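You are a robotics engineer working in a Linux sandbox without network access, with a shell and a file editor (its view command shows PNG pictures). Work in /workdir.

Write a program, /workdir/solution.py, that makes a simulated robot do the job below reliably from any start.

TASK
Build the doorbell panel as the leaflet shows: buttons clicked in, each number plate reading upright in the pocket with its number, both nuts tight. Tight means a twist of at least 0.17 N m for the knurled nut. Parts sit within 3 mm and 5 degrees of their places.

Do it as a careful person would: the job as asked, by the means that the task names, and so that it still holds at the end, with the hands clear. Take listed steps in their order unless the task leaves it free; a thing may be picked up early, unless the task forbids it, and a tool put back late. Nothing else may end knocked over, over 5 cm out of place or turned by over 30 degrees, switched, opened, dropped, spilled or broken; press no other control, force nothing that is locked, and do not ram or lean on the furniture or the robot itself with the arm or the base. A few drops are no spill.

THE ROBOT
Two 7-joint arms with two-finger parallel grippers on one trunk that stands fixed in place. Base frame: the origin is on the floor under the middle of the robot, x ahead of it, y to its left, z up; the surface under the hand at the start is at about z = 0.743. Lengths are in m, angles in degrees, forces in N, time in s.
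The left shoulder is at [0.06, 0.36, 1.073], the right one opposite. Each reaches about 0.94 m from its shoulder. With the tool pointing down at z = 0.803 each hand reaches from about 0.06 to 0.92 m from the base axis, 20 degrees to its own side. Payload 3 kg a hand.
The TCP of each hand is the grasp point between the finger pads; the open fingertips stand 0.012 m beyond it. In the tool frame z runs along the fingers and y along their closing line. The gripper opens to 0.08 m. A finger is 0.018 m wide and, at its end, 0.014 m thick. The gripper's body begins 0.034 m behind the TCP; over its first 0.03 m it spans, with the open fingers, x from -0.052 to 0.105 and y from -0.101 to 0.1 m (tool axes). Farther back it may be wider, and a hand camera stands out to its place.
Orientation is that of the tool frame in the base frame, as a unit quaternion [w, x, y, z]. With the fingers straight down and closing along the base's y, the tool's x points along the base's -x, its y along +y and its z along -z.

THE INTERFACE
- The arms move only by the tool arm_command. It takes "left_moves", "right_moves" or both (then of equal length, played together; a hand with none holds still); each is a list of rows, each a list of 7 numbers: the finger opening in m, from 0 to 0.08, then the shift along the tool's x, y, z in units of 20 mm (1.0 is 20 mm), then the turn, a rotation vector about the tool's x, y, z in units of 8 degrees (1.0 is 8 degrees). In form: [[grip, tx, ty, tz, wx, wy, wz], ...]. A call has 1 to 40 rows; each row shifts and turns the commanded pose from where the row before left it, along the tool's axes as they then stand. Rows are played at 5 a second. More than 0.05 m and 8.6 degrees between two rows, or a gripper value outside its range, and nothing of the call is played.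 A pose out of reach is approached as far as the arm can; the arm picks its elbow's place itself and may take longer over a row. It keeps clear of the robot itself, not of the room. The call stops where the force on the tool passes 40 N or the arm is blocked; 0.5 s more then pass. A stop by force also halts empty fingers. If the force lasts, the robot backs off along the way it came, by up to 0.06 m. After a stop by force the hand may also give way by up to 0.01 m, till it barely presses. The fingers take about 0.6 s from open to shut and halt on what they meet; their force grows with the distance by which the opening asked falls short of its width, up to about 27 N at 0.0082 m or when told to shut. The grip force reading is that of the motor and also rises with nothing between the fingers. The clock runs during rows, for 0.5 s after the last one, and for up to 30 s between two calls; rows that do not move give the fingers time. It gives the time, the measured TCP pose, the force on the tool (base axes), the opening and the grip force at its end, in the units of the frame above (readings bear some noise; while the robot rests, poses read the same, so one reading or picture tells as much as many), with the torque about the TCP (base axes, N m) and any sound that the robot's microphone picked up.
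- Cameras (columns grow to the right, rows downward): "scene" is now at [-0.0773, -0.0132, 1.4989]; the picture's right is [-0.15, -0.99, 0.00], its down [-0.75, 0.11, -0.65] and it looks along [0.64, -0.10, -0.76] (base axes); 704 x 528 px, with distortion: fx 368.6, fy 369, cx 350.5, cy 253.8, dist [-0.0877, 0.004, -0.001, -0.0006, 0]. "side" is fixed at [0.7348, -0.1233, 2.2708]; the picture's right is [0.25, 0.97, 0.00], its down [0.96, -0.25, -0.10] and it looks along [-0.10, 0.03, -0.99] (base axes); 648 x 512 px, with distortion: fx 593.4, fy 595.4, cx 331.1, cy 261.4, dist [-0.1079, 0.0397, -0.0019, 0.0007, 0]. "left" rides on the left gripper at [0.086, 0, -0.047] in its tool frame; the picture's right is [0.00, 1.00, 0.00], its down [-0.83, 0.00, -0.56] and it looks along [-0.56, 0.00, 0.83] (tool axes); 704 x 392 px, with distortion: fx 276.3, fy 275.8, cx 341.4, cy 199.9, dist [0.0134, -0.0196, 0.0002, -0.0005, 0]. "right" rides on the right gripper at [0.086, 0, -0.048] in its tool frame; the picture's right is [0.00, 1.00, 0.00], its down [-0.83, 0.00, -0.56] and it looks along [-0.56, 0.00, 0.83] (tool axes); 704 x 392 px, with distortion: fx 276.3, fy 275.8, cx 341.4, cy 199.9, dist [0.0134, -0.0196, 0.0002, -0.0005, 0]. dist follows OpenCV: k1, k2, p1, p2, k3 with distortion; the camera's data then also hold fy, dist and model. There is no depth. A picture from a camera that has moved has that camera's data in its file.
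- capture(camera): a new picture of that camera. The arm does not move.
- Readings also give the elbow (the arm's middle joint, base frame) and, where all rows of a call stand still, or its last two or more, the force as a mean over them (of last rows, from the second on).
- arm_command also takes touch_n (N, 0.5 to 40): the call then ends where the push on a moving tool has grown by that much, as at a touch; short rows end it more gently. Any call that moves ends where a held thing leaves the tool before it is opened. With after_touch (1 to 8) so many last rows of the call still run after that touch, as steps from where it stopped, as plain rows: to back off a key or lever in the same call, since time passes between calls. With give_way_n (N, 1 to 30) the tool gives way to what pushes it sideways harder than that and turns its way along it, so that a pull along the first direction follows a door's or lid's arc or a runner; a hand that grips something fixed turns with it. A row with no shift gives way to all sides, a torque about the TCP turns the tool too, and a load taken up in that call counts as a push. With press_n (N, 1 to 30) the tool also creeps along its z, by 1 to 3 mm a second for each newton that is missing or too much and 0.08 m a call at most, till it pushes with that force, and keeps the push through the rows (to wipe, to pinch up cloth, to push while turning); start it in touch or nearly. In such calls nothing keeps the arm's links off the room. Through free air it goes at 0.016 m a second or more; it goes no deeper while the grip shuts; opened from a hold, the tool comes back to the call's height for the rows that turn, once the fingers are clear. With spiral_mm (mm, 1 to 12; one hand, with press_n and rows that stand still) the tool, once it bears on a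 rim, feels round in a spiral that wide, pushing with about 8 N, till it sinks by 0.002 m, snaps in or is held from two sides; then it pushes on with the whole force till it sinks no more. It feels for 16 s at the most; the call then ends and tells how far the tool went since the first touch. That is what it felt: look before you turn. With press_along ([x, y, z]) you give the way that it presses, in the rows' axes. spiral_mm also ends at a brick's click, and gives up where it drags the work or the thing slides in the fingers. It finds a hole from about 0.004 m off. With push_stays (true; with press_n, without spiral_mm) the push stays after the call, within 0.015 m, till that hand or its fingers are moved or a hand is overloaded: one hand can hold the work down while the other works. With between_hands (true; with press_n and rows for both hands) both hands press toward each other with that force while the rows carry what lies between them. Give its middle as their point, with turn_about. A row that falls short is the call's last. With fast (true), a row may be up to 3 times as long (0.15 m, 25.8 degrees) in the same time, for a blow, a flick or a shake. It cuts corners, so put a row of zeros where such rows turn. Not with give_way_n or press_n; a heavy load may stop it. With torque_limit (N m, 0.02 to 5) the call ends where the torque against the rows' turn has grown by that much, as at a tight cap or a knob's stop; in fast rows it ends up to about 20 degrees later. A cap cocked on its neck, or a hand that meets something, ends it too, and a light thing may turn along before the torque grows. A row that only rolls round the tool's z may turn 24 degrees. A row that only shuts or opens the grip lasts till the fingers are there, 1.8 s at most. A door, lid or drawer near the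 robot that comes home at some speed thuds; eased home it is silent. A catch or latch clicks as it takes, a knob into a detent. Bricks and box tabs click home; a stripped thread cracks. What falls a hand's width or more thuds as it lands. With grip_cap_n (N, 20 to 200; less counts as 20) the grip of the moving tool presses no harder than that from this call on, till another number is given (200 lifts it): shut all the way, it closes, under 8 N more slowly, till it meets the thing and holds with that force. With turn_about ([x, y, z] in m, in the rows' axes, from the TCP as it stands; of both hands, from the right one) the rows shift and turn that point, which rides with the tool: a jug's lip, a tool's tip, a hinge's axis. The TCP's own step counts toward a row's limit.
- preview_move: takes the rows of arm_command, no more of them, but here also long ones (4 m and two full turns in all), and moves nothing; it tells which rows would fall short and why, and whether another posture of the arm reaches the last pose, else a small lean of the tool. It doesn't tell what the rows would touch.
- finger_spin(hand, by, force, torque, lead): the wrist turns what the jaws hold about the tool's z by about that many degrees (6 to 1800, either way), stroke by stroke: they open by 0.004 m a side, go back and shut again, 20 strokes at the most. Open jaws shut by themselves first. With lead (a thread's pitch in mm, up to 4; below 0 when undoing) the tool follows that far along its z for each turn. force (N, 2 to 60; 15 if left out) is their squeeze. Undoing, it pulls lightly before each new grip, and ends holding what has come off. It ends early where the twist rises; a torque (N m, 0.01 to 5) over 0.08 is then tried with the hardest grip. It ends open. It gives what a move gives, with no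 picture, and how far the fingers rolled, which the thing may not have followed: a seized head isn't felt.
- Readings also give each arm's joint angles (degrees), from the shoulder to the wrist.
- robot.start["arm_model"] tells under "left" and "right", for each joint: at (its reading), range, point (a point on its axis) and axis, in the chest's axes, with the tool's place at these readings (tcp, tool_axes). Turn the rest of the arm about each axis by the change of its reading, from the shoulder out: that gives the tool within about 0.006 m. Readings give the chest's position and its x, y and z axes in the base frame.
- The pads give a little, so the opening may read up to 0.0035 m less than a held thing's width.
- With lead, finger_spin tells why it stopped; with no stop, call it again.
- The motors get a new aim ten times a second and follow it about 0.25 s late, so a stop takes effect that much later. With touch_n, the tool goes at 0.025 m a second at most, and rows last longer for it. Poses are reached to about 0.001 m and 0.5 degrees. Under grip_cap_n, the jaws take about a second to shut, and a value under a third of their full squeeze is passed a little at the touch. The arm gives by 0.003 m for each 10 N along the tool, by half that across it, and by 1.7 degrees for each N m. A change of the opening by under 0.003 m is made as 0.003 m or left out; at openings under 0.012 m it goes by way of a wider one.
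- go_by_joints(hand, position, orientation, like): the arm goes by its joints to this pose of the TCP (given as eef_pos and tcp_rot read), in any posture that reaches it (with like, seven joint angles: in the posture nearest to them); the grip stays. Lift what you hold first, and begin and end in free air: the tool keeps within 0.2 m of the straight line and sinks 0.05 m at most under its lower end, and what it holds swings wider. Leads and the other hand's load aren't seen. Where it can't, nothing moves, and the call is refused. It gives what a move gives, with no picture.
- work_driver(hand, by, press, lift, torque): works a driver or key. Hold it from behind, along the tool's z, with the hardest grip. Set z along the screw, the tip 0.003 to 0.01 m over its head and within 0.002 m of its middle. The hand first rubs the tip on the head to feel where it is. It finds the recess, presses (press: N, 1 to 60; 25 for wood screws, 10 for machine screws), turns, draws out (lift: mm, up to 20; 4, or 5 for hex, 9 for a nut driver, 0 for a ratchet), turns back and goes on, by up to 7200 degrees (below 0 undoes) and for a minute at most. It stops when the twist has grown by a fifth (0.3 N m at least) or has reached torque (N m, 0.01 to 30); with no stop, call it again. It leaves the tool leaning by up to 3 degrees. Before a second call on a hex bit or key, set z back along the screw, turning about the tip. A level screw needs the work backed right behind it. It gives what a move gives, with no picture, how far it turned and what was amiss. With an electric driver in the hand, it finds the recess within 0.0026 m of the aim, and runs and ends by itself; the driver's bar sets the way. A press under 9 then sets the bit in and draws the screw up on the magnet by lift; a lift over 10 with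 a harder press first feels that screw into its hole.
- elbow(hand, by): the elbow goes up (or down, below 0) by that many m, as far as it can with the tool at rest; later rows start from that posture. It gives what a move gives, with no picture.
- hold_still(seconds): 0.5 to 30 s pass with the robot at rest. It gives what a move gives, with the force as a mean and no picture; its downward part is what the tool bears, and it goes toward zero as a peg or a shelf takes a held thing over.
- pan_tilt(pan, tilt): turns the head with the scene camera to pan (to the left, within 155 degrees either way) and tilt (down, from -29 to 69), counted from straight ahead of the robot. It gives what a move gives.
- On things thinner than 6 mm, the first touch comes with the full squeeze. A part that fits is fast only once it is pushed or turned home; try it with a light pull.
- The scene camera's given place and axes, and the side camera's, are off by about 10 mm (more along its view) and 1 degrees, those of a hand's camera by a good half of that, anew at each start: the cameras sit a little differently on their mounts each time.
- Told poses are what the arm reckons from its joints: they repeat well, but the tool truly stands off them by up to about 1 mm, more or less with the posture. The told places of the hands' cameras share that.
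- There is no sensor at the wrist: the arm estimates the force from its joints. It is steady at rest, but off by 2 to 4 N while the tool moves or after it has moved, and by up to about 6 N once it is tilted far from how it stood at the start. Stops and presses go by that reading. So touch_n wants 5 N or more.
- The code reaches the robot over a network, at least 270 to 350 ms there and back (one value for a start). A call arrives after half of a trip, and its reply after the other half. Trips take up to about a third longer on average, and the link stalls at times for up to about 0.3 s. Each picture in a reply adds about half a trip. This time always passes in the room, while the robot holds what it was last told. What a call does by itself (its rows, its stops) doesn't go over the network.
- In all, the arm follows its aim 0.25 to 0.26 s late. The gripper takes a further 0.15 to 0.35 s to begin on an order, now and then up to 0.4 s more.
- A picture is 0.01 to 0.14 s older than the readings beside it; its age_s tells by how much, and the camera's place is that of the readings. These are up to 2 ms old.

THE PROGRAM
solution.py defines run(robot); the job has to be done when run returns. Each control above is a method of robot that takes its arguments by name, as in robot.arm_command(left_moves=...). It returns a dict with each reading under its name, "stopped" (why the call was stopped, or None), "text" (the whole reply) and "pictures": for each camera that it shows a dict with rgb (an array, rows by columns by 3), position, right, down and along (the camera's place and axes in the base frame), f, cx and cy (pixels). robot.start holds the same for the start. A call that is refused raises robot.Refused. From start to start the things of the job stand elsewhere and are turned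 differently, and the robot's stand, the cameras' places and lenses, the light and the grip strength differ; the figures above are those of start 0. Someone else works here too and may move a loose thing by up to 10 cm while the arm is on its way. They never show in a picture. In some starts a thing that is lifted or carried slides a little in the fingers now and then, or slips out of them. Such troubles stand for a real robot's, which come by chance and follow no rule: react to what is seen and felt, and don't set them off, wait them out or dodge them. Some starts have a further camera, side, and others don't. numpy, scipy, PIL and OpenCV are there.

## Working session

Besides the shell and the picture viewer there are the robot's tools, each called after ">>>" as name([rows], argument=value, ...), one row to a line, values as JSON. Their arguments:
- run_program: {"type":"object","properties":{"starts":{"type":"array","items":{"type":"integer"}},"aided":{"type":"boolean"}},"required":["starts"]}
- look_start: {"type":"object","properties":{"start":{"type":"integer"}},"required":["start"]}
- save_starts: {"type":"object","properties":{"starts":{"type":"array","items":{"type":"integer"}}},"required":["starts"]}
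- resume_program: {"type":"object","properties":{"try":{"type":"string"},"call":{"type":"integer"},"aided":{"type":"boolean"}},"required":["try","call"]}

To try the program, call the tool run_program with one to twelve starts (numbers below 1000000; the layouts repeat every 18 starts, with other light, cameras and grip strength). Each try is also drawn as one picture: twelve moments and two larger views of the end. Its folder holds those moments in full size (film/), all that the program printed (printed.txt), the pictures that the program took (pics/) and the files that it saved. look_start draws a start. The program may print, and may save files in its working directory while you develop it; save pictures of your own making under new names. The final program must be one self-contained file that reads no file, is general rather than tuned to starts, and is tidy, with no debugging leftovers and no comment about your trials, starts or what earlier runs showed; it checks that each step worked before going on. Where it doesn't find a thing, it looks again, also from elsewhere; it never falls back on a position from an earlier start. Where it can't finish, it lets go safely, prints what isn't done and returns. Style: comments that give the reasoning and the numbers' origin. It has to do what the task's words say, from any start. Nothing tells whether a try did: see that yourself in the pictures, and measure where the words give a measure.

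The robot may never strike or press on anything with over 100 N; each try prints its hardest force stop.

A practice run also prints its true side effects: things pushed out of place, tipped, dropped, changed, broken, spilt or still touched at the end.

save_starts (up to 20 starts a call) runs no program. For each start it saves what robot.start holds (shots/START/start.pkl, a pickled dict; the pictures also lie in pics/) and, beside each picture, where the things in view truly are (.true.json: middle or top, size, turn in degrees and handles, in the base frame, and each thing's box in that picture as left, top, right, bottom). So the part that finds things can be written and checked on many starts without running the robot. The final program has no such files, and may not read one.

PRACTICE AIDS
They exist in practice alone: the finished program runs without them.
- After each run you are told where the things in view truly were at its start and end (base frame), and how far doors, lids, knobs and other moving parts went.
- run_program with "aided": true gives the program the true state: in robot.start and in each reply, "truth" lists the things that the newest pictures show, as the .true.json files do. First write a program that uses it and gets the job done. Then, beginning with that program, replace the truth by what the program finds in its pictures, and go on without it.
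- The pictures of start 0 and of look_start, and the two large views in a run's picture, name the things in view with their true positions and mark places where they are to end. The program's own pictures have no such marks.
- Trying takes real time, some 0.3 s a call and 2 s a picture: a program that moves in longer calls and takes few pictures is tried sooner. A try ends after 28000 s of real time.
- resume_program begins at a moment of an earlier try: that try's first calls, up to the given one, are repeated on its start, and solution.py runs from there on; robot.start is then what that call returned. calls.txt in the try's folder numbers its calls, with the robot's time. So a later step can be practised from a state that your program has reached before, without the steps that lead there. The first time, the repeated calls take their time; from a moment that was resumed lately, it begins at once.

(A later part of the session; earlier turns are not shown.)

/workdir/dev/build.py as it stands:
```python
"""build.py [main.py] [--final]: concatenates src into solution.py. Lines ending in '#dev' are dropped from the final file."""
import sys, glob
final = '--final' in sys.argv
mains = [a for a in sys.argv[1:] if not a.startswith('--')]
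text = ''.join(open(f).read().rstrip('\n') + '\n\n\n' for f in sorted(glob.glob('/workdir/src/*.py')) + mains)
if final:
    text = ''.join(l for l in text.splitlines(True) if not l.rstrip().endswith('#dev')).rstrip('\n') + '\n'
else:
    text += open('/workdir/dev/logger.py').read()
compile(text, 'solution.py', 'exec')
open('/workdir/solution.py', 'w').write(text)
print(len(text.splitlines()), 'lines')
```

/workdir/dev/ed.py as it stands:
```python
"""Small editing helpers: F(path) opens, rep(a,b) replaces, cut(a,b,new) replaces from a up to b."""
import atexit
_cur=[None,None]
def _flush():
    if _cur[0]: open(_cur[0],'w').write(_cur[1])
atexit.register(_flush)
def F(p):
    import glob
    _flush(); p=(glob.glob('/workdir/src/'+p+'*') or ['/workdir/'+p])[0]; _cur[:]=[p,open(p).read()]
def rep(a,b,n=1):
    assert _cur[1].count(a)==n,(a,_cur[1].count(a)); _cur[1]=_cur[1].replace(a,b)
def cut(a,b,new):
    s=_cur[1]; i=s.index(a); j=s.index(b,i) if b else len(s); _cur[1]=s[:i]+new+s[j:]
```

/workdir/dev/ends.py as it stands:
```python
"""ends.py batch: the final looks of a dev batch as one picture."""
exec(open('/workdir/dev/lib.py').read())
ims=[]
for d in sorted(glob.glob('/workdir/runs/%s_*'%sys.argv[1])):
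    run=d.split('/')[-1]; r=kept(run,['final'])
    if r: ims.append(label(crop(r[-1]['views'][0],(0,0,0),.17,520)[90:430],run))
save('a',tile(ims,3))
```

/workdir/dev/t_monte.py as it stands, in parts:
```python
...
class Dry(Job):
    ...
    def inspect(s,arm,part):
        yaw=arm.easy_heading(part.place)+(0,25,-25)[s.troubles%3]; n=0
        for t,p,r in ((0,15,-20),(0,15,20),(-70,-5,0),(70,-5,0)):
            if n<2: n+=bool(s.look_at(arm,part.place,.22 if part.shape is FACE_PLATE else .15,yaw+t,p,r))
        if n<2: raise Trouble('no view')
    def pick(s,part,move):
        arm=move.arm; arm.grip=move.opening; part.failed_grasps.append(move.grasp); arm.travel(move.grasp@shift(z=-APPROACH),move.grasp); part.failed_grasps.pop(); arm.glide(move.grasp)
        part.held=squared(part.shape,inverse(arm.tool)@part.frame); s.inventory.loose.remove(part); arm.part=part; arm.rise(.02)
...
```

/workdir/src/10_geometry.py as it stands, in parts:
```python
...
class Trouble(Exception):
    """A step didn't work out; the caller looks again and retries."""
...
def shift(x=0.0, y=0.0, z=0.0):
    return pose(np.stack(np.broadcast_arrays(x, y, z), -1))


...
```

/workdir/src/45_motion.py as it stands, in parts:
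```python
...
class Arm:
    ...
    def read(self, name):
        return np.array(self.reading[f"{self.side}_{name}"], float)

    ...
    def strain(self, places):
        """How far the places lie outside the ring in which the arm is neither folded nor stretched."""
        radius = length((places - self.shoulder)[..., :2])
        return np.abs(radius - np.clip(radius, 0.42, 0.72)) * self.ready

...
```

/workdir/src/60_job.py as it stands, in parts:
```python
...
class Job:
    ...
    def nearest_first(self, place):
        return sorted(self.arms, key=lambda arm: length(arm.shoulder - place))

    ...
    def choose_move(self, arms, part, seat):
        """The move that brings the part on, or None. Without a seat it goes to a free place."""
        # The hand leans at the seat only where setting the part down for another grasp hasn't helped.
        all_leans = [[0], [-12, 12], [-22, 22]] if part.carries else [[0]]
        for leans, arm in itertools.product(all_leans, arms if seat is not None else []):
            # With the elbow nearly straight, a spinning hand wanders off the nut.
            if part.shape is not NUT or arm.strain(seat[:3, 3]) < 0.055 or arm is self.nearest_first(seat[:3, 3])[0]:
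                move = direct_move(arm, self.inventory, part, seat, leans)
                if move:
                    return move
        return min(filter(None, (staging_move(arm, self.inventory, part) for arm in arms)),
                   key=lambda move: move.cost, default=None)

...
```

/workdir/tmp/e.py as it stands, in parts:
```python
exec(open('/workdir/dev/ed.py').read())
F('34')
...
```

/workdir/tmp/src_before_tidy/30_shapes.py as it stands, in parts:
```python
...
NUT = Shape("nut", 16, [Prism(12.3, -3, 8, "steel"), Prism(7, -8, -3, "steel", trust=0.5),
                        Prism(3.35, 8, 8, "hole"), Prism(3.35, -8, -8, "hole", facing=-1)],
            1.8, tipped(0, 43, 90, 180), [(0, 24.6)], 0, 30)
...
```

>>> run_program(starts=[402,500,501,502,503,504,505,506,507,508,509,510], aided=true)

```text
start 402: the program ran to its end; ended at 1760 s after 694 calls; force stops 0; side effects: none; picture: runs/041_start402/film.png
truly, at the start (base frame, m): round speaker middle [0.62, -0.293, 0.752], turned 92.0 degrees; number plate middle [0.53, -0.201, 0.752], turned -90.0 degrees; number plate middle [0.69, -0.253, 0.752], turned 83.0 degrees; number plate middle [0.737, -0.362, 0.752], turned -96.0 degrees; number plate middle [0.613, -0.223, 0.752], turned -79.0 degrees; number plate middle [0.815, -0.276, 0.752], turned 101.0 degrees; number plate middle [0.575, -0.474, 0.743], turned -2.0 degrees; number plate middle [0.544, -0.291, 0.752], turned -160.0 degrees; number plate middle [0.669, -0.386, 0.752], turned -114.0 degrees; face plate middle [0.555, 0.311, 0.756], turned -85.0 degrees; bell button middle [0.702, 0.387, 0.754], turned -22.0 degrees; bell button middle [0.661, 0.336, 0.754], turned -99.0 degrees; bell button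 middle [0.793, 0.414, 0.743], turned 95.0 degrees; bell button middle [0.688, 0.264, 0.754], turned -10.0 degrees; bell button middle [0.718, 0.445, 0.754], turned -86.0 degrees; bell button middle [0.742, 0.351, 0.754], turned -85.0 degrees
truly, at the end (base frame, m): round speaker middle [0.713, 0.104, 0.776], turned 14.0 degrees; number plate middle [0.738, 0.025, 0.776], turned -85.0 degrees; number plate middle [0.702, 0.022, 0.776], turned -85.0 degrees; number plate middle [0.666, 0.019, 0.776], turned -85.0 degrees; number plate middle [0.63, 0.016, 0.776], turned -85.0 degrees; number plate middle [0.746, -0.067, 0.776], turned -85.0 degrees; number plate middle [0.71, -0.071, 0.776], turned -85.0 degrees; number plate middle [0.674, -0.073, 0.776], turned -85.0 degrees; number plate middle [0.638, -0.076, 0.776], turned -85.0 degrees; face plate middle [0.686, 0.013, 0.786], turned -85.0 degrees; bell button middle [0.706, -0.032, 0.778], turned -50.0 degrees; bell button middle [0.627, 0.054, 0.778], turned -124.0 degrees; bell button middle [0.635, -0.038, 0.778], turned 151.0 degrees; bell button middle [0.735, 0.063, 0.778], turned -49.0 degrees; bell button middle [0.671, -0.035, 0.778], turned -126.0 degrees; bell button middle [0.742, -0.029, 0.778], turned -105.0 degrees
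Trying again: the right arm finds no clear way.
Trying again: the button isn't seen where it was.
real 2829 cpu 82 sim 1759 calls 694

start 500: the program ran to its end; ended at 1791 s after 741 calls; force stops 0; side effects: none; picture: runs/041_start500/film.png
truly, at the start (base frame, m): round speaker middle [0.464, -0.102, 0.764], turned -83.0 degrees; number plate middle [0.676, -0.156, 0.764], turned 147.0 degrees; number plate middle [0.665, -0.039, 0.764], turned 144.0 degrees; number plate middle [0.683, -0.311, 0.755], turned -121.0 degrees; number plate middle [0.53, -0.133, 0.764], turned 177.0 degrees; number plate middle [0.745, -0.23, 0.764], turned 108.0 degrees; number plate middle [0.575, -0.269, 0.764], turned 61.0 degrees; number plate middle [0.601, -0.066, 0.764], turned -57.0 degrees; number plate middle [0.75, -0.141, 0.764], turned 173.0 degrees; face plate middle [0.456, 0.438, 0.768], turned -83.0 degrees; bell button middle [0.597, 0.563, 0.766], turned 85.0 degrees; bell button middle [0.645, 0.486, 0.766], turned -175.0 degrees; bell button middle [0.802, 0.483, 0.757], turned -71.0 degrees; bell button middle [0.615, 0.446, 0.766], turned -177.0 degrees; bell button middle [0.569, 0.614, 0.755], turned 8.0 degrees; bell button middle [0.576, 0.52, 0.766], turned 18.0 degrees
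truly, at the end (base frame, m): round speaker middle [0.622, 0.237, 0.788], turned -112.0 degrees; number plate middle [0.649, 0.159, 0.788], turned -83.0 degrees; number plate middle [0.613, 0.155, 0.788], turned -83.0 degrees; number plate middle [0.577, 0.151, 0.788], turned -83.0 degrees; number plate middle [0.542, 0.146, 0.788], turned -84.0 degrees; number plate middle [0.66, 0.067, 0.788], turned -83.0 degrees; number plate middle [0.624, 0.062, 0.788], turned -83.0 degrees; number plate middle [0.588, 0.058, 0.788], turned -83.0 degrees; number plate middle [0.552, 0.054, 0.788], turned -83.0 degrees; face plate middle [0.596, 0.144, 0.798], turned -83.0 degrees; bell button middle [0.655, 0.105, 0.79], turned 39.0 degrees; bell button middle [0.572, 0.189, 0.79], turned 151.0 degrees; bell button middle [0.619, 0.1, 0.79], turned 173.0 degrees; bell button middle [0.608, 0.193, 0.79], turned -139.0 degrees; bell button middle [0.583, 0.096, 0.79], turned -41.0 degrees; bell button middle [0.537, 0.184, 0.79], turned -20.0 degrees
Trying again: the button slipped out of the fingers.
Trying again: the button slipped out of the fingers.
Trying again: the nut has been moved.
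real 2924 cpu 100 sim 1791 calls 741

start 501: the program ran to its end; ended at 1786 s after 687 calls; force stops 1, the hardest at 40 N; side effects: none; picture: runs/041_start501/film.png
truly, at the start (base frame, m): round speaker middle [0.774, -0.234, 0.753], turned -137.0 degrees; number plate middle [0.689, -0.366, 0.744], turned -152.0 degrees; number plate middle [0.676, -0.127, 0.753], turned 93.0 degrees; number plate middle [0.822, -0.374, 0.744], turned -9.0 degrees; number plate middle [0.756, -0.107, 0.753], turned -120.0 degrees; number plate middle [0.605, -0.286, 0.753], turned -68.0 degrees; number plate middle [0.855, -0.242, 0.753], turned -39.0 degrees; number plate middle [0.607, -0.215, 0.753], turned -112.0 degrees; number plate middle [0.815, -0.147, 0.753], turned -112.0 degrees; face plate middle [0.63, 0.396, 0.757], turned -90.0 degrees; bell button middle [0.812, 0.41, 0.754], turned 52.0 degrees; bell button middle [0.782, 0.451, 0.754], turned 47.0 degrees; bell button middle [0.81, 0.361, 0.754], turned 134.0 degrees; bell button middle [0.741, 0.303, 0.754], turned 160.0 degrees; bell button middle [0.855, 0.446, 0.754], turned -66.0 degrees; bell button middle [0.742, 0.519, 0.754], turned 65.0 degrees
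truly, at the end (base frame, m): round speaker middle [0.773, 0.177, 0.777], turned -87.0 degrees; number plate middle [0.792, 0.097, 0.777], turned -90.0 degrees; number plate middle [0.756, 0.097, 0.777], turned -90.0 degrees; number plate middle [0.72, 0.097, 0.777], turned -90.0 degrees; number plate middle [0.683, 0.097, 0.777], turned -90.0 degrees; number plate middle [0.793, 0.004, 0.777], turned -90.0 degrees; number plate middle [0.757, 0.004, 0.777], turned -90.0 degrees; number plate middle [0.721, 0.003, 0.777], turned -90.0 degrees; number plate middle [0.684, 0.004, 0.777], turned -90.0 degrees; face plate middle [0.739, 0.088, 0.787], turned -90.0 degrees; bell button middle [0.683, 0.134, 0.778], turned 37.0 degrees; bell button middle [0.756, 0.042, 0.778], turned 9.0 degrees; bell button middle [0.719, 0.135, 0.778], turned 113.0 degrees; bell button middle [0.791, 0.135, 0.778], turned -156.0 degrees; bell button middle [0.72, 0.042, 0.778], turned -85.0 degrees; bell button middle [0.684, 0.041, 0.778], turned 23.0 degrees
Trying again: the plate 6 slipped out of the fingers.
real 2901 cpu 120 sim 1785 calls 687

start 502: the program ran to its end; ended at 1813 s after 725 calls; force stops 0; side effects: none; picture: runs/041_start502/film.png
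truly, at the start (base frame, m): round speaker middle [0.531, -0.142, 0.761], turned -85.0 degrees; number plate middle [0.772, -0.308, 0.76], turned -99.0 degrees; number plate middle [0.647, -0.103, 0.761], turned 103.0 degrees; number plate middle [0.598, -0.298, 0.761], turned 24.0 degrees; number plate middle [0.601, -0.193, 0.761], turned 83.0 degrees; number plate middle [0.677, -0.178, 0.761], turned 125.0 degrees; number plate middle [0.73, -0.245, 0.761], turned 90.0 degrees; number plate middle [0.68, -0.316, 0.76], turned -129.0 degrees; number plate middle [0.8, -0.124, 0.761], turned -23.0 degrees; face plate middle [0.541, 0.398, 0.765], turned -85.0 degrees; bell button middle [0.648, 0.544, 0.763], turned 76.0 degrees; bell button middle [0.762, 0.487, 0.763], turned 39.0 degrees; bell button middle [0.717, 0.614, 0.754], turned 46.0 degrees; bell button middle [0.755, 0.58, 0.752], turned 2.0 degrees; bell button middle [0.707, 0.479, 0.763], turned 20.0 degrees; bell button middle [0.637, 0.472, 0.763], turned -101.0 degrees
truly, at the end (base frame, m): round speaker middle [0.7, 0.19, 0.785], turned -102.0 degrees; number plate middle [0.725, 0.113, 0.785], turned -85.0 degrees; number plate middle [0.689, 0.11, 0.785], turned -85.0 degrees; number plate middle [0.654, 0.106, 0.785], turned -85.0 degrees; number plate middle [0.617, 0.104, 0.785], turned -85.0 degrees; number plate middle [0.733, 0.02, 0.785], turned -85.0 degrees; number plate middle [0.697, 0.018, 0.785], turned -85.0 degrees; number plate middle [0.662, 0.014, 0.785], turned -85.0 degrees; number plate middle [0.626, 0.01, 0.785], turned -85.0 degrees; face plate middle [0.672, 0.1, 0.795], turned -85.0 degrees; bell button middle [0.73, 0.058, 0.787], turned 32.0 degrees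; bell button middle [0.614, 0.141, 0.787], turned 6.0 degrees; bell button middle [0.622, 0.049, 0.787], turned -53.0 degrees; bell button middle [0.658, 0.052, 0.787], turned -144.0 degrees; bell button middle [0.65, 0.144, 0.787], turned -19.0 degrees; bell button middle [0.722, 0.151, 0.787], turned -152.0 degrees
real 2849 cpu 111 sim 1813 calls 725

start 503: the program ran to its end; ended at 1431 s after 582 calls; force stops 0; side effects: none; picture: runs/041_start503/film.png
truly, at the start (base frame, m): round speaker middle [0.575, -0.484, 0.743], turned -30.0 degrees; number plate middle [0.462, -0.386, 0.752], turned 97.0 degrees; number plate middle [0.703, -0.421, 0.751], turned -66.0 degrees; number plate middle [0.717, -0.337, 0.752], turned 132.0 degrees; number plate middle [0.54, -0.214, 0.752], turned 123.0 degrees; number plate middle [0.641, -0.335, 0.752], turned 18.0 degrees; number plate middle [0.723, -0.22, 0.752], turned -145.0 degrees; number plate middle [0.478, -0.285, 0.752], turned 102.0 degrees; number plate middle [0.629, -0.208, 0.752], turned 61.0 degrees; face plate middle [0.483, 0.29, 0.756], turned -87.0 degrees; bell button middle [0.635, 0.382, 0.753], turned 34.0 degrees; bell button middle [0.686, 0.428, 0.753], turned 2.0 degrees; bell button middle [0.704, 0.308, 0.753], turned 97.0 degrees; bell button middle [0.674, 0.479, 0.744], turned 57.0 degrees; bell button middle [0.654, 0.439, 0.753], turned -157.0 degrees; bell button middle [0.593, 0.386, 0.753], turned -33.0 degrees
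truly, at the end (base frame, m): round speaker middle [0.635, 0.078, 0.776], turned 22.0 degrees; number plate middle [0.658, -0.001, 0.776], turned -87.0 degrees; number plate middle [0.622, -0.003, 0.776], turned -87.0 degrees; number plate middle [0.586, -0.005, 0.776], turned -87.0 degrees; number plate middle [0.55, -0.007, 0.776], turned -87.0 degrees; number plate middle [0.661, -0.094, 0.776], turned -87.0 degrees; number plate middle [0.626, -0.096, 0.776], turned -87.0 degrees; number plate middle [0.591, -0.098, 0.776], turned -87.0 degrees; number plate middle [0.554, -0.099, 0.776], turned -87.0 degrees; face plate middle [0.604, -0.013, 0.786], turned -87.0 degrees; bell button middle [0.66, -0.056, 0.777], turned -15.0 degrees; bell button middle [0.588, -0.06, 0.777], turned -49.0 degrees; bell button middle [0.583, 0.033, 0.777], turned 70.0 degrees; bell button middle [0.552, -0.062, 0.777], turned 2.0 degrees; bell button middle [0.624, -0.058, 0.777], turned 159.0 degrees; bell button middle [0.547, 0.031, 0.777], turned -58.0 degrees
real 2344 cpu 52 sim 1431 calls 582

start 504: the program ran to its end; ended at 1933 s after 791 calls; force stops 0; side effects: none; picture: runs/041_start504/film.png
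truly, at the start (base frame, m): round speaker middle [0.489, -0.295, 0.749], turned -134.0 degrees; number plate middle [0.395, -0.563, 0.74], turned -67.0 degrees; number plate middle [0.409, -0.373, 0.749], turned -95.0 degrees; number plate middle [0.451, -0.557, 0.74], turned -74.0 degrees; number plate middle [0.666, -0.566, 0.74], turned -9.0 degrees; number plate middle [0.696, -0.455, 0.749], turned -87.0 degrees; number plate middle [0.699, -0.355, 0.749], turned -75.0 degrees; number plate middle [0.64, -0.423, 0.749], turned 148.0 degrees; number plate middle [0.581, -0.542, 0.744], turned -152.0 degrees; face plate middle [0.518, 0.21, 0.753], turned 80.0 degrees; bell button middle [0.697, 0.304, 0.751], turned -75.0 degrees; bell button middle [0.65, 0.296, 0.751], turned 7.0 degrees; bell button middle [0.785, 0.362, 0.742], turned -61.0 degrees; bell button middle [0.702, 0.161, 0.751], turned 59.0 degrees; bell button middle [0.752, 0.309, 0.751], turned -18.0 degrees; bell button middle [0.734, 0.237, 0.751], turned 136.0 degrees
truly, at the end (base frame, m): round speaker middle [0.656, -0.026, 0.773], turned -114.0 degrees; number plate middle [0.667, -0.107, 0.773], turned -95.0 degrees; number plate middle [0.631, -0.105, 0.773], turned -95.0 degrees; number plate middle [0.595, -0.102, 0.773], turned -95.0 degrees; number plate middle [0.56, -0.098, 0.773], turned -95.0 degrees; number plate middle [0.659, -0.2, 0.773], turned -95.0 degrees; number plate middle [0.623, -0.197, 0.773], turned -95.0 degrees; number plate middle [0.587, -0.194, 0.773], turned -95.0 degrees; number plate middle [0.551, -0.191, 0.773], turned -95.0 degrees; face plate middle [0.613, -0.112, 0.783], turned -95.0 degrees; bell button middle [0.662, -0.162, 0.775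], turned -98.0 degrees; bell button middle [0.562, -0.06, 0.775], turned -24.0 degrees; bell button middle [0.59, -0.156, 0.775], turned -111.0 degrees; bell button middle [0.67, -0.07, 0.775], turned 19.0 degrees; bell button middle [0.626, -0.159, 0.775], turned -68.0 degrees; bell button middle [0.634, -0.067, 0.775], turned -170.0 degrees
Trying again: the face plate doesn't go into its place.
Trying again: the face plate slipped out of the fingers.
Trying again: the face plate slipped out of the fingers.
real 3165 cpu 90 sim 1933 calls 791

start 505: the program ran to its end; ended at 1457 s after 605 calls; force stops 0; side effects: none; picture: runs/041_start505/film.png
truly, at the start (base frame, m): round speaker middle [0.5, -0.307, 0.753], turned -8.0 degrees; number plate middle [0.785, -0.395, 0.753], turned 63.0 degrees; number plate middle [0.66, -0.262, 0.753], turned 102.0 degrees; number plate middle [0.754, -0.234, 0.753], turned 179.0 degrees; number plate middle [0.566, -0.201, 0.753], turned 13.0 degrees; number plate middle [0.588, -0.309, 0.753], turned -110.0 degrees; number plate middle [0.707, -0.362, 0.753], turned -91.0 degrees; number plate middle [0.508, -0.416, 0.753], turned 115.0 degrees; number plate middle [0.653, -0.361, 0.753], turned 14.0 degrees; face plate middle [0.501, 0.293, 0.757], turned -84.0 degrees; bell button middle [0.706, 0.423, 0.754], turned 146.0 degrees; bell button middle [0.713, 0.353, 0.754], turned -19.0 degrees; bell button middle [0.732, 0.472, 0.744], turned -54.0 degrees; bell button middle [0.709, 0.311, 0.754], turned 99.0 degrees; bell button middle [0.616, 0.329, 0.754], turned -10.0 degrees; bell button middle [0.667, 0.44, 0.754], turned 67.0 degrees
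truly, at the end (base frame, m): round speaker middle [0.665, 0.089, 0.777], turned 15.0 degrees; number plate middle [0.691, 0.012, 0.777], turned -84.0 degrees; number plate middle [0.654, 0.008, 0.777], turned -84.0 degrees; number plate middle [0.619, 0.005, 0.777], turned -84.0 degrees; number plate middle [0.583, 0.001, 0.777], turned -84.0 degrees; number plate middle [0.701, -0.081, 0.777], turned -84.0 degrees; number plate middle [0.665, -0.085, 0.777], turned -84.0 degrees; number plate middle [0.629, -0.088, 0.777], turned -84.0 degrees; number plate middle [0.592, -0.091, 0.777], turned -84.0 degrees; face plate middle [0.638, -0.002, 0.787], turned -84.0 degrees; bell button middle [0.66, -0.046, 0.778], turned 93.0 degrees; bell button middle [0.696, -0.043, 0.778], turned -63.0 degrees; bell button middle [0.589, -0.054, 0.778], turned 89.0 degrees; bell button middle [0.579, 0.039, 0.778], turned 27.0 degrees; bell button middle [0.615, 0.042, 0.778], turned -29.0 degrees; bell button middle [0.624, -0.05, 0.778], turned 16.0 degrees
Trying again: the fingers didn't close on the button.
Trying again: the button isn't seen where it was.
real 2311 cpu 52 sim 1457 calls 605

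start 506: the program ran to its end; ended at 1475 s after 596 calls; force stops 1, the hardest at 40 N; side effects: none; picture: runs/041_start506/film.png
truly, at the start (base frame, m): round speaker middle [0.435, -0.186, 0.763], turned -7.0 degrees; number plate middle [0.652, -0.407, 0.754], turned 76.0 degrees; number plate middle [0.526, -0.372, 0.761], turned 46.0 degrees; number plate middle [0.719, -0.18, 0.763], turned 21.0 degrees; number plate middle [0.554, -0.168, 0.763], turned -89.0 degrees; number plate middle [0.709, -0.371, 0.758], turned -122.0 degrees; number plate middle [0.513, -0.254, 0.763], turned -105.0 degrees; number plate middle [0.465, -0.427, 0.754], turned 92.0 degrees; number plate middle [0.604, -0.232, 0.763], turned -134.0 degrees; face plate middle [0.464, 0.349, 0.767], turned -85.0 degrees; bell button middle [0.681, 0.428, 0.764], turned -20.0 degrees; bell button middle [0.677, 0.483, 0.764], turned -104.0 degrees; bell button middle [0.699, 0.275, 0.764], turned 48.0 degrees; bell button middle [0.519, 0.525, 0.755], turned 91.0 degrees; bell button middle [0.56, 0.438, 0.764], turned 18.0 degrees; bell button middle [0.63, 0.497, 0.764], turned -35.0 degrees
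truly, at the end (base frame, m): round speaker middle [0.624, 0.142, 0.787], turned -1.0 degrees; number plate middle [0.65, 0.064, 0.787], turned -85.0 degrees; number plate middle [0.614, 0.06, 0.787], turned -85.0 degrees; number plate middle [0.578, 0.057, 0.787], turned -85.0 degrees; number plate middle [0.543, 0.054, 0.787], turned -84.0 degrees; number plate middle [0.66, -0.028, 0.787], turned -84.0 degrees; number plate middle [0.624, -0.032, 0.787], turned -85.0 degrees; number plate middle [0.588, -0.035, 0.787], turned -85.0 degrees; number plate middle [0.551, -0.039, 0.787], turned -84.0 degrees; face plate middle [0.598, 0.051, 0.797], turned -85.0 degrees; bell button middle [0.655, 0.009, 0.788], turned -51.0 degrees; bell button middle [0.548, -0.001, 0.788], turned -149.0 degrees; bell button middle [0.611, 0.099, 0.788], turned 104.0 degrees; bell button middle [0.584, 0.002, 0.788], turned -1.0 degrees; bell button middle [0.539, 0.092, 0.788], turned -15.0 degrees; bell button middle [0.62, 0.006, 0.788], turned -71.0 degrees
real 2400 cpu 64 sim 1475 calls 596

start 507: the program ran to its end; ended at 2110 s after 862 calls; force stops 1, the hardest at 44 N; side effects: none; picture: runs/041_start507/film.png
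truly, at the start (base frame, m): round speaker middle [0.556, -0.555, 0.752], turned 11.0 degrees; number plate middle [0.736, -0.55, 0.755], turned 179.0 degrees; number plate middle [0.757, -0.326, 0.761], turned -67.0 degrees; number plate middle [0.518, -0.344, 0.761], turned 70.0 degrees; number plate middle [0.677, -0.446, 0.761], turned -132.0 degrees; number plate middle [0.615, -0.463, 0.761], turned 49.0 degrees; number plate middle [0.669, -0.524, 0.759], turned -56.0 degrees; number plate middle [0.589, -0.339, 0.761], turned -18.0 degrees; number plate middle [0.672, -0.385, 0.761], turned -152.0 degrees; face plate middle [0.627, 0.209, 0.765], turned -97.0 degrees; bell button middle [0.803, 0.229, 0.763], turned 165.0 degrees; bell button middle [0.739, 0.211, 0.763], turned -133.0 degrees; bell button middle [0.783, 0.416, 0.754], turned -114.0 degrees; bell button middle [0.806, 0.191, 0.763], turned 42.0 degrees; bell button middle [0.841, 0.193, 0.763], turned -88.0 degrees; bell button middle [0.766, 0.355, 0.752], turned 174.0 degrees
truly, at the end (base frame, m): round speaker middle [0.742, -0.026, 0.785], turned 113.0 degrees; number plate middle [0.751, -0.107, 0.785], turned -96.0 degrees; number plate middle [0.716, -0.103, 0.785], turned -96.0 degrees; number plate middle [0.68, -0.099, 0.785], turned -96.0 degrees; number plate middle [0.644, -0.094, 0.785], turned -96.0 degrees; number plate middle [0.74, -0.199, 0.785], turned -97.0 degrees; number plate middle [0.705, -0.195, 0.785], turned -97.0 degrees; number plate middle [0.669, -0.191, 0.785], turned -96.0 degrees; number plate middle [0.633, -0.188, 0.785], turned -96.0 degrees; face plate middle [0.697, -0.11, 0.795], turned -96.0 degrees; bell button middle [0.745, -0.162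, 0.787], turned 140.0 degrees; bell button middle [0.72, -0.065, 0.787], turned -81.0 degrees; bell button middle [0.638, -0.149, 0.787], turned 147.0 degrees; bell button middle [0.684, -0.061, 0.787], turned 42.0 degrees; bell button middle [0.648, -0.057, 0.787], turned -112.0 degrees; bell button middle [0.673, -0.154, 0.787], turned 152.0 degrees
Trying again: the speaker slipped out of the fingers.
Trying again: the button slipped out of the fingers.
Trying again: the button has been moved.
Trying again: the button isn't seen where it was.
Trying again: the plate 3 slipped out of the fingers.
real 3382 cpu 155 sim 2110 calls 862

start 508: the program ran to its end; ended at 1526 s after 581 calls; force stops 0; side effects: none; picture: runs/041_start508/film.png
truly, at the start (base frame, m): round speaker middle [0.442, -0.099, 0.748], turned -174.0 degrees; number plate middle [0.65, -0.095, 0.748], turned 79.0 degrees; number plate middle [0.695, -0.269, 0.748], turned -170.0 degrees; number plate middle [0.721, -0.188, 0.748], turned 29.0 degrees; number plate middle [0.443, -0.182, 0.748], turned 23.0 degrees; number plate middle [0.506, -0.295, 0.748], turned -104.0 degrees; number plate middle [0.721, -0.073, 0.748], turned 162.0 degrees; number plate middle [0.449, -0.292, 0.748], turned 178.0 degrees; number plate middle [0.67, -0.361, 0.739], turned -46.0 degrees; face plate middle [0.465, 0.416, 0.752], turned -87.0 degrees; bell button middle [0.631, 0.437, 0.749], turned -112.0 degrees; bell button middle [0.688, 0.512, 0.749], turned -28.0 degrees; bell button middle [0.689, 0.397, 0.749], turned -48.0 degrees; bell button middle [0.571, 0.38, 0.749], turned 48.0 degrees; bell button middle [0.643, 0.471, 0.749], turned -120.0 degrees;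 bell button middle [0.571, 0.563, 0.749], turned 129.0 degrees
truly, at the end (base frame, m): number plate middle [0.64, 0.125, 0.772], turned -87.0 degrees; number plate middle [0.604, 0.123, 0.772], turned -87.0 degrees; number plate middle [0.568, 0.121, 0.772], turned -87.0 degrees; number plate middle [0.533, 0.12, 0.772], turned -87.0 degrees; number plate middle [0.645, 0.032, 0.772], turned -87.0 degrees; number plate middle [0.609, 0.03, 0.772], turned -87.0 degrees; number plate middle [0.574, 0.028, 0.772], turned -87.0 degrees; number plate middle [0.538, 0.027, 0.772], turned -87.0 degrees; face plate middle [0.588, 0.114, 0.782], turned -87.0 degrees; bell button middle [0.53, 0.157, 0.773], turned -169.0 degrees; bell button middle [0.607, 0.068, 0.773], turned -72.0 degrees; bell button middle [0.566, 0.159, 0.773], turned -83.0 degrees; bell button middle [0.638, 0.163, 0.773], turned -5.0 degrees; bell button middle [0.643, 0.07, 0.773], turned -156.0 degrees; bell button middle [0.571, 0.067, 0.773], turned 84.0 degrees; bell button middle [0.535, 0.065, 0.773], turned 125.0 degrees
real 2669 cpu 51 sim 1526 calls 581

start 509: the program ran to its end; ended at 1438 s after 585 calls; force stops 1, the hardest at 40 N; side effects: none; picture: runs/041_start509/film.png
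truly, at the start (base frame, m): round speaker middle [0.518, -0.502, 0.746], turned 153.0 degrees; number plate middle [0.558, -0.363, 0.755], turned 172.0 degrees; number plate middle [0.448, -0.382, 0.755], turned 163.0 degrees; number plate middle [0.717, -0.291, 0.755], turned -156.0 degrees; number plate middle [0.668, -0.419, 0.755], turned -132.0 degrees; number plate middle [0.424, -0.234, 0.755], turned -79.0 degrees; number plate middle [0.702, -0.204, 0.755], turned -135.0 degrees; number plate middle [0.455, -0.318, 0.755], turned -89.0 degrees; number plate middle [0.583, -0.271, 0.755], turned 64.0 degrees; face plate middle [0.432, 0.275, 0.759], turned -84.0 degrees; bell button middle [0.61, 0.353, 0.757], turned 99.0 degrees; bell button middle [0.609, 0.313, 0.757], turned 89.0 degrees; bell button middle [0.616, 0.249, 0.757], turned 29.0 degrees; bell button middle [0.663, 0.248, 0.757], turned -108.0 degrees; bell button middle [0.538, 0.402, 0.757], turned 95.0 degrees; bell button middle [0.648, 0.363, 0.757], turned 36.0 degrees
truly, at the end (base frame, m): round speaker middle [0.598, 0.072, 0.779], turned -153.0 degrees; number plate middle [0.625, -0.005, 0.779], turned -84.0 degrees; number plate middle [0.589, -0.008, 0.779], turned -84.0 degrees; number plate middle [0.553, -0.012, 0.779], turned -84.0 degrees; number plate middle [0.518, -0.017, 0.779], turned -84.0 degrees; number plate middle [0.635, -0.097, 0.779], turned -84.0 degrees; number plate middle [0.6, -0.101, 0.779], turned -84.0 degrees; number plate middle [0.563, -0.105, 0.779], turned -84.0 degrees; number plate middle [0.527, -0.109, 0.779], turned -83.0 degrees; face plate middle [0.572, -0.019, 0.789], turned -83.0 degrees; bell button middle [0.631, -0.06,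 0.781], turned 55.0 degrees; bell button middle [0.513, 0.021, 0.781], turned 86.0 degrees; bell button middle [0.621, 0.033, 0.781], turned 9.0 degrees; bell button middle [0.549, 0.025, 0.781], turned -136.0 degrees; bell button middle [0.595, -0.063, 0.781], turned 65.0 degrees; bell button middle [0.559, -0.067, 0.781], turned -12.0 degrees
Trying again: the button has been moved.
Trying again: the button isn't seen where it was.
real 2383 cpu 42 sim 1438 calls 585

start 510: the program ran to its end; ended at 1994 s after 817 calls; force stops 0; side effects: none; picture: runs/041_start510/film.png
truly, at the start (base frame, m): round speaker middle [0.62, -0.293, 0.749], turned 92.0 degrees; number plate middle [0.53, -0.201, 0.749], turned -90.0 degrees; number plate middle [0.69, -0.253, 0.749], turned 83.0 degrees; number plate middle [0.737, -0.362, 0.749], turned -96.0 degrees; number plate middle [0.613, -0.223, 0.749], turned -79.0 degrees; number plate middle [0.815, -0.276, 0.749], turned 101.0 degrees; number plate middle [0.575, -0.474, 0.74], turned -2.0 degrees; number plate middle [0.544, -0.291, 0.749], turned -160.0 degrees; number plate middle [0.669, -0.386, 0.749], turned -114.0 degrees; face plate middle [0.555, 0.311, 0.753], turned -85.0 degrees; bell button middle [0.702, 0.387, 0.75], turned -22.0 degrees; bell button middle [0.661, 0.336, 0.75], turned -99.0 degrees; bell button middle [0.793, 0.414, 0.74], turned 95.0 degrees; bell button middle [0.688, 0.264, 0.75], turned -10.0 degrees; bell button middle [0.718, 0.445, 0.75], turned -86.0 degrees; bell button middle [0.742, 0.351, 0.75], turned -85.0 degrees
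truly, at the end (base frame, m): round speaker middle [0.714, 0.104, 0.773], turned 144.0 degrees; number plate middle [0.737, 0.026, 0.773], turned -85.0 degrees; number plate middle [0.701, 0.023, 0.773], turned -85.0 degrees; number plate middle [0.666, 0.02, 0.773], turned -85.0 degrees; number plate middle [0.629, 0.016, 0.773], turned -85.0 degrees; number plate middle [0.745, -0.067, 0.773], turned -85.0 degrees; number plate middle [0.709, -0.069, 0.773], turned -85.0 degrees; number plate middle [0.674, -0.073, 0.773], turned -85.0 degrees; number plate middle [0.637, -0.076, 0.773], turned -85.0 degrees; face plate middle [0.685, 0.013, 0.783], turned -85.0 degrees; bell button middle [0.706, -0.032, 0.774], turned -56.0 degrees; bell button middle [0.627, 0.055, 0.774], turned -136.0 degrees; bell button middle [0.634, -0.038, 0.774], turned 152.0 degrees; bell button middle [0.734, 0.064, 0.774], turned -34.0 degrees; bell button middle [0.67, -0.035, 0.774], turned -93.0 degrees; bell button middle [0.742, -0.029, 0.774], turned -114.0 degrees
Trying again: the button slipped out of the fingers.
Trying again: the button slipped out of the fingers.
Trying again: the nut slipped out of the fingers.
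real 3110 cpu 113 sim 1994 calls 816
```

```bash
cd /workdir && python3 dev/report.py 041 2>&1 | cut -c1-200 | head -70; grep -h NOWAY runs/041_*/trace.txt | cut -c1-330
```

```text
041_start402 snaps 8  |0 NOWAY here 0.070 there 0.004@91 NOWAY here 0.077 there 0.004@92 NOWAY here 0.083 there 0.004@93 NOWAY here 0.070 there 0.004@94 !right arm finds no clear way@94 |7 !button isn
041_start500 snaps 8  |4 !button slipped out of fingers@180 |6 !button slipped out of fingers@234 |9 P(0.0,0.4,-0.0) slip0.5 sp1.5>-0.3 |10 P(-0.1,0.2,0.0) |17 P(0.2,0.8,0.2) slip-0.5 slip-2.5 |18 spi
041_start501 snaps 8  |9 P(0.3,0.5,-0.0) |14 !plate 6 slipped out of fingers@434 |16 F40@505 |17 P(0.1,2.0,0.2) slip2.5 |18 spin1170 spin1107 TW+2 ST+10 |19 spin1060 spin1060 TW+42 ST+81
041_start502 snaps 8  |9 P(0.2,0.6,-0.1) |17 P(0.2,1.1,-0.0) slip0.0 slip0.0 |18 spin1170 spin1170 TW+13 ST+29 |19 spin1160 spin1064 TW+6 ST+22
041_start503 snaps 8  |2 slip0.0 |5 slip-0.5 |9 P(0.1,0.3,-0.0) |10 slip-1.0 |17 P(0.2,0.8,0.1) slip-0.5 |18 spin1070 spin1070 TW+68 ST+76 |19 spin1080 spin1080 TW+15 ST+30
041_start504 snaps 8  |9 P(-0.1,0.4,-0.0) |13 slip2.5 |17 P(-0.1,0.9,0.0) slip-1.0 slip-0.5 sp0>10.2 sp0>9.7 sp0>9.3 sp0>8.9 !face plate doesn't go into its place@616 P(0.2,1.1,0.0) !face plate slippe
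041_start505 snaps 8  |3 !fingers didn't close on button@153 !button isn't seen where it was@158 |9 P(0.1,0.2,-0.0) |17 P(0.3,0.8,0.0) slip-0.5 |18 spin1070 spin1060 TW+37 ST+76 |19 spin1070 spin1070 
041_start506 snaps 8  |9 P(0.1,0.3,0.0) |15 slip0.0 sp1.5>-0.2 |16 P(0.8,1.9,0.5) |17 P(0.8,1.7,0.5) slip0.0 slip2.5 F40@500 |18 spin1060 spin1060 TW+65 ST+88 |19 spin1080 spin1080 TW+13 ST+44
041_start507 snaps 8  |0 !speaker slipped out of fingers@94 |1 F40@153 |7 !button slipped out of fingers@320 !button has been moved@357 !button isn't seen where it was@363 |9 P(0.3,0.9,-0.0) |11 !plat
041_start508 snaps 8  |1 slip-0.5 |9 P(0.1,0.3,0.0) |17 P(0.2,0.3,-0.0) slip0.0 |18 spin1060 spin1050 TW-80 ST+112 spin896 TW+-0 ST+8 |19 spin1070 spin1070 TW+32 ST+48
041_start509 snaps 8  |6 !button has been moved@215 !button isn't seen where it was@220 |9 P(0.2,0.4,-0.0) |11 F40@348 |12 slip0.0 |13 slip-0.5 sp1.5>-0.8 |14 P(0.1,2.2,-0.1) |17 P(0.1,2.4,-0.0) slip-
041_start510 snaps 8  |4 !button slipped out of fingers@231 |7 !button slipped out of fingers@329 REFUSED go_by_joints it foun@382 |9 P(-0.0,0.2,-0.1) |17 P(-0.1,0.5,-0.0) slip0.0 |18 !nut slipped out
[91 174s] NOWAY here 0.070 there 0.004 spare -0.002 box1 0.070 row 0/17 sphere 61 at [0.34 0.   0.05] | box14 0.034 row 5/6 sphere 55 at [-0.14 -0.01  0.06] from [ 0.3001 -0.0888  0.0094] to [-0.0883  0.0365  0.0445] [ -4.  32.  10. 123. -12.  26. -29.] [array([35., 73.,  0., 37.,  0., 70.,  1.]), array([ 49.,  79., -40.,  35., 
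[92 179s] NOWAY here 0.077 there 0.004 spare -0.002 box15 0.077 row 0/1 sphere 16 at [0.11 0.   0.11] | box14 0.034 row 10/11 sphere 55 at [-0.14 -0.01  0.06] from [ 0.1059 -0.0262  0.064 ] to [-0.0883  0.0365  0.0445] [ 12.  38.  13. 100. -11.  43.  -9.] [array([35., 73.,  0., 37.,  0., 70.,  1.]), array([ 49.,  79., -40.,  35.
[93 183s] NOWAY here 0.083 there 0.004 spare -0.002 box14 0.083 row 0/6 sphere 67 at [-0.09 -0.01  0.11] | box14 0.034 row 11/12 sphere 55 at [-0.14 -0.01  0.06] from [0.0088 0.0051 0.064 ] to [-0.0883  0.0365  0.0445] [ 21.  49.  12.  80. -11.  52.  -1.] [array([35., 73.,  0., 37.,  0., 70.,  1.]), array([ 49.,  79., -40.,  35.
[94 186s] NOWAY here 0.070 there 0.004 spare -0.002 box14 0.076 row 0/4 sphere 58 at [-0.11 -0.04  0.11] | box14 0.034 row 7/8 sphere 55 at [-0.14 -0.01  0.06] from [-0.0397  0.0208  0.064 ] to [-0.0883  0.0365  0.0445] [ 25.  56.  12.  66. -11.  58.   2.] [array([35., 73.,  0., 37.,  0., 70.,  1.]), array([ 49.,  79., -40.,  35
```

```bash
cd /workdir && python3 dev/ends.py 041; awk '/=== STEP 17/,/=== STEP 18/' runs/041_start504/trace.txt | grep -v "arm_command\|go_by_joints" | cut -c1-170
```

```text
[580 1226s] === STEP 17 face plate
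[588 1241s] PANEL [-0.0788  0.9488  0.0998  0.0003  0.0001  0.0084]
[595 1255s] inspect face plate 2 [-311.2 -120.6  -17.7] tilt 0 q 0.96 [(1.9, 0), (1.3, 0), (1.31, 0), (1.84, 0)]
[595 1255s] PLAN face plate left ('direct', -5, 0, np.float64(0.028))
[597 1260s] last look edge 0.95 colour 1.03
[598 1263s] at grasp [ 0.0273 -0.1451  0.2928] 8
[605 1278s] SLIP -1.0 [-2.4208  1.8273  0.5043 -0.5278 -0.072  -0.153 ]
[607 1284s] inserted face plate short 10.9 [ 2.6804 -1.6372]
[609 1286s] SLIP -0.5 [-1.086   1.3623 -0.3998 -1.4055  0.026   0.2371]
[611 1292s] inserted face plate short 10.9 [ 3.274 -3.895]
[612 1296s] spiral 0 short 10.2 [ 4.154  -3.6193]
[613 1300s] spiral 0 short 9.7 [ 4.4616 -3.6934]
[614 1304s] spiral 0 short 9.3 [ 4.1713 -3.8184]
[615 1308s] spiral 0 short 8.9 [ 3.4825 -3.9774]
[616 1308s] TROUBLE the face plate doesn't go into its place
[616 1308s] set down [-0.28  -0.145 -0.001] heading -180 tilt 2
[625 1328s] PANEL [0.2277 1.1116 0.0604 0.     0.0004 0.0138]
[629 1334s] inspect face plate 2 [-305.3 -127.6  -17.8] tilt 0 q 0.96 [(1.89, 0), (1.89, 0), (0.7, 0), (1.83, 0)]
[629 1334s] PLAN face plate left ('direct', 0, 0, np.float64(0.028))
[631 1340s] last look edge 0.96 colour 1.08
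[632 1343s] at grasp [ 0.1496  0.1031 -0.2458] 8
[635 1349s] TROUBLE the face plate slipped out of the fingers
[644 1364s]   find face plate [-242. -101.    9.] tilt 11 q 0.93 need 1 free True
[649 1377s] inspect face plate 2 [-241.6 -100.8    8.7] tilt 11 q 0.94 [(1.74, 11), (1.11, 11), (1.74, 11), (1.74, 11)]
[651 1382s] inspect face plate 3 [-241.5 -100.7    8.7] tilt 11 q 0.94 [(1.7, 11), (1.08, 11), (1.7, 11), (1.7, 11), (0.97, 11), (1.7, 11)]
[653 1389s] inspect face plate 4 [-241.5 -100.7    8.7] tilt 11 q 0.94 [(1.69, 11), (1.07, 11), (1.69, 11), (0.97, 12), (1.06, 14), (1.69, 11)]
[653 1389s] PLAN face plate left ('stage', 1, 14, np.float64(0.028))
[655 1395s] last look edge 0.91 colour 0.83
[656 1398s] at grasp [ 0.4958 -0.7566  0.1237] 8
[658 1401s] set down [-0.28  -0.145 -0.004] heading 0 tilt 2
[667 1417s] inspect face plate 2 [-305.9 -144.8  -18. ] tilt 0 q 0.95 [(1.8, 0), (1.26, 0), (1.16, 0), (1.74, 0)]
[667 1417s] PLAN face plate left ('direct', 0, 0, np.float64(0.028))
[669 1423s] last look edge 0.94 colour 1.09
[670 1426s] at grasp [ 0.3261 -0.0601 -0.4159] 8
[673 1431s] TROUBLE the face plate slipped out of the fingers
[680 1444s]   find face plate [-339. -146.  -19.] tilt 1 q 0.37 need 1 free True
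[685 1456s] inspect face plate 2 [-298.9 -145.3  -17.6] tilt 0 q 0.96 [(1.85, 0), (1.26, 0), (1.16, 0), (1.79, 0)]
[685 1456s] PLAN face plate left ('direct', 0, 0, np.float64(0.028))
[687 1461s] last look edge 0.94 colour 1.09
[688 1464s] at grasp [0.3392 0.1412 0.8519] 8
[692 1472s] SLIP 0.0 [-0.1286  0.1731  0.1615  0.0376 -0.0155  0.1074]
[694 1478s] inserted face plate short 0.5 [0.6542 0.7632]
[699 1488s] top 6 [-0.2867  0.0972  0.1357] None
[700 1489s] === STEP 18 nut
```

View /workdir/tmp/a.png

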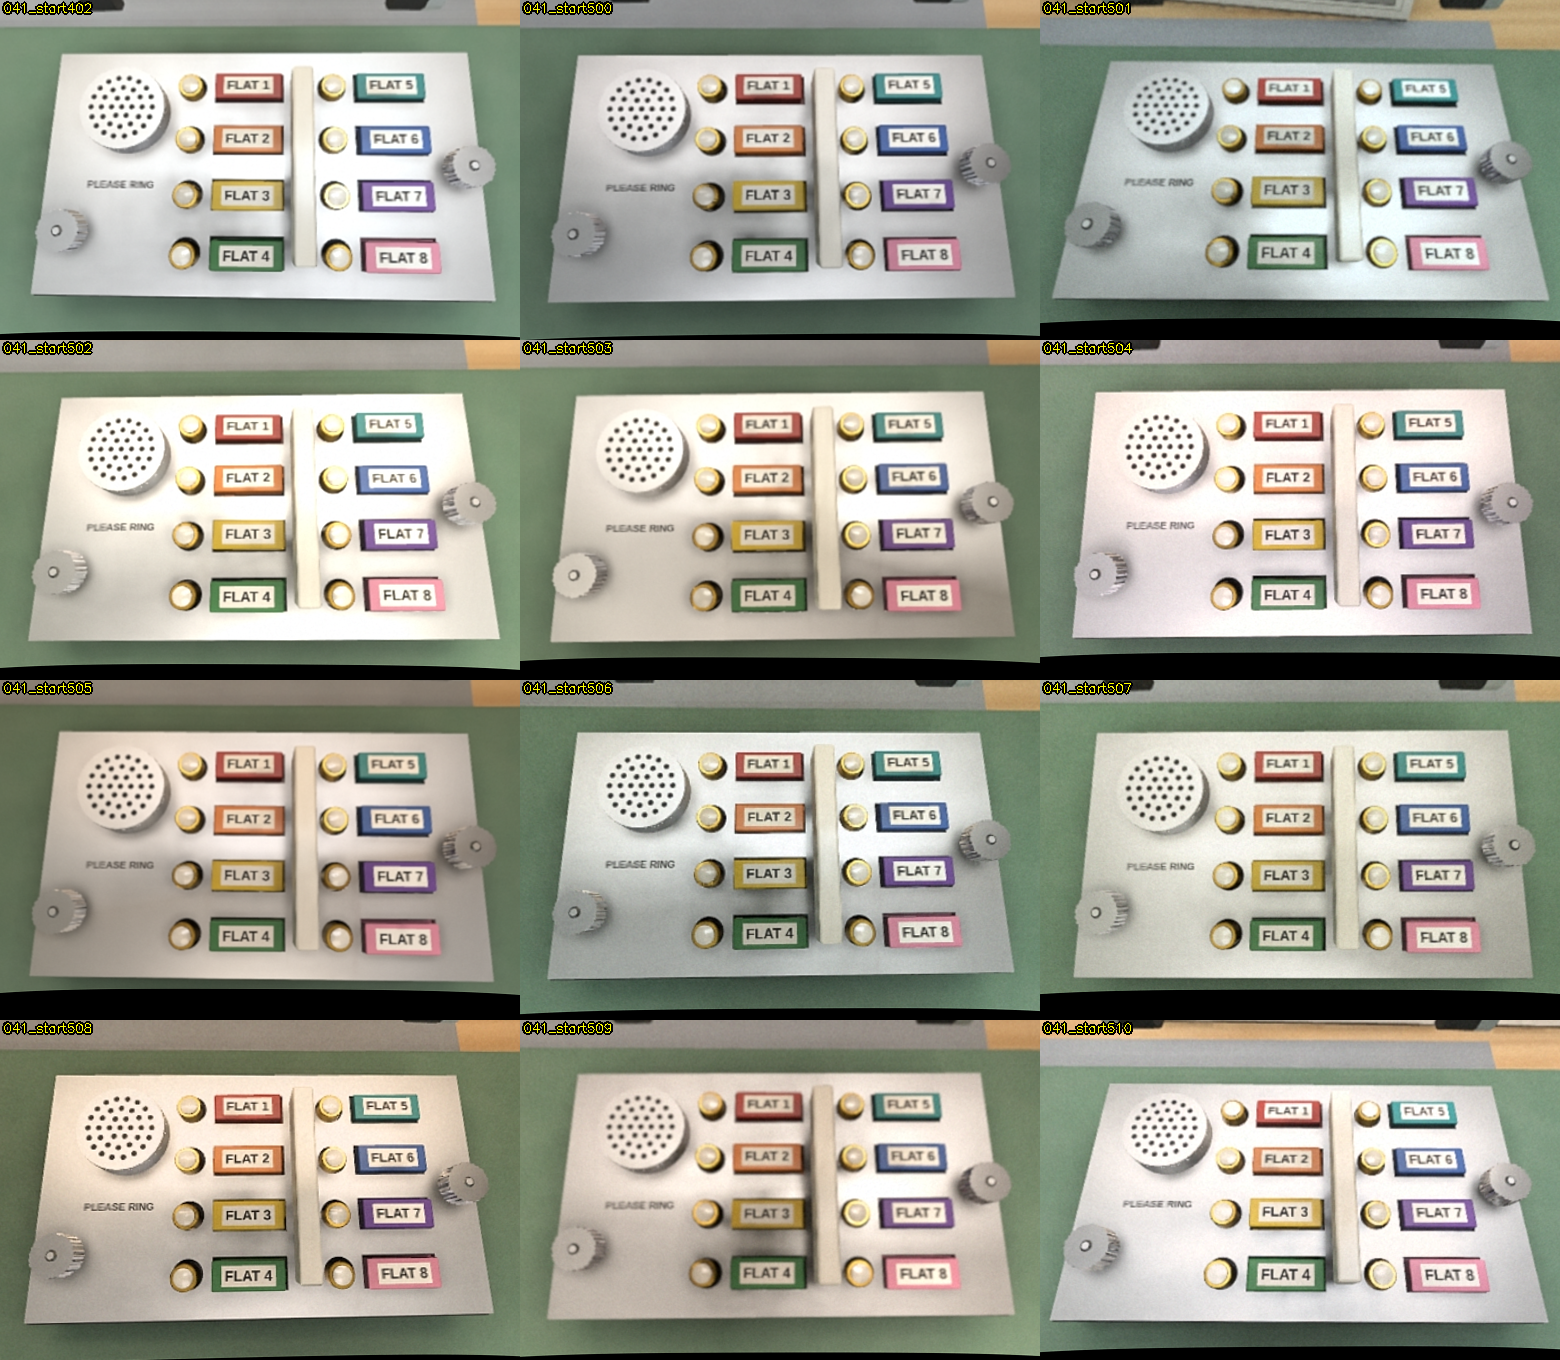

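```bash
cd /workdir && cat > /tmp/e5.py <<'E'
exec(open('/workdir/dev/ed.py').read())
F('60')
rep('''        for leans, arm in itertools.product(all_leans, arms if seat is not None else []):
            # With the elbow nearly straight, a spinning hand wanders off the nut.
            if part.shape is not NUT or arm.strain(seat[:3, 3]) < 0.055 or arm is self.nearest_first(seat[:3, 3])[0]:
''','''        # The elbow is straight at a strain of 0.085 m. Well before that, a spinning hand wanders off the nut.
        most_strain = 0.055 if part.shape is NUT else 0.075
        for leans, arm in itertools.product(all_leans, arms if seat is not None else []):
            if arm.strain(seat[:3, 3]) < most_strain or arm is self.nearest_first(seat[:3, 3])[0]:
''')
F('dev/t_monte.py')
rep('''        if n<2: raise Trouble('no view')
''','''        if n<2: raise Trouble('no view')
        part.frame=shift(*G.normal(size=3)*[.0005,.0005,.0001])@part.frame
''')
E
python3 /tmp/e5.py && python3 dev/build.py && (OMP_NUM_THREADS=1 timeout 1500 python3 dev/t_monte.py 2000 21 > /tmp/m1.txt 2>&1 & OMP_NUM_THREADS=1 timeout 1500 python3 dev/t_monte.py 3100 18 > /tmp/m2.txt 2>&1; wait); cat /tmp/m1.txt /tmp/m2.txt | cut -c1-220
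```

```text
2470 lines
Still running in the background as job /tmp/bash_jobs.1000/ba4d6b5a4ed9 (pid 19149).
```

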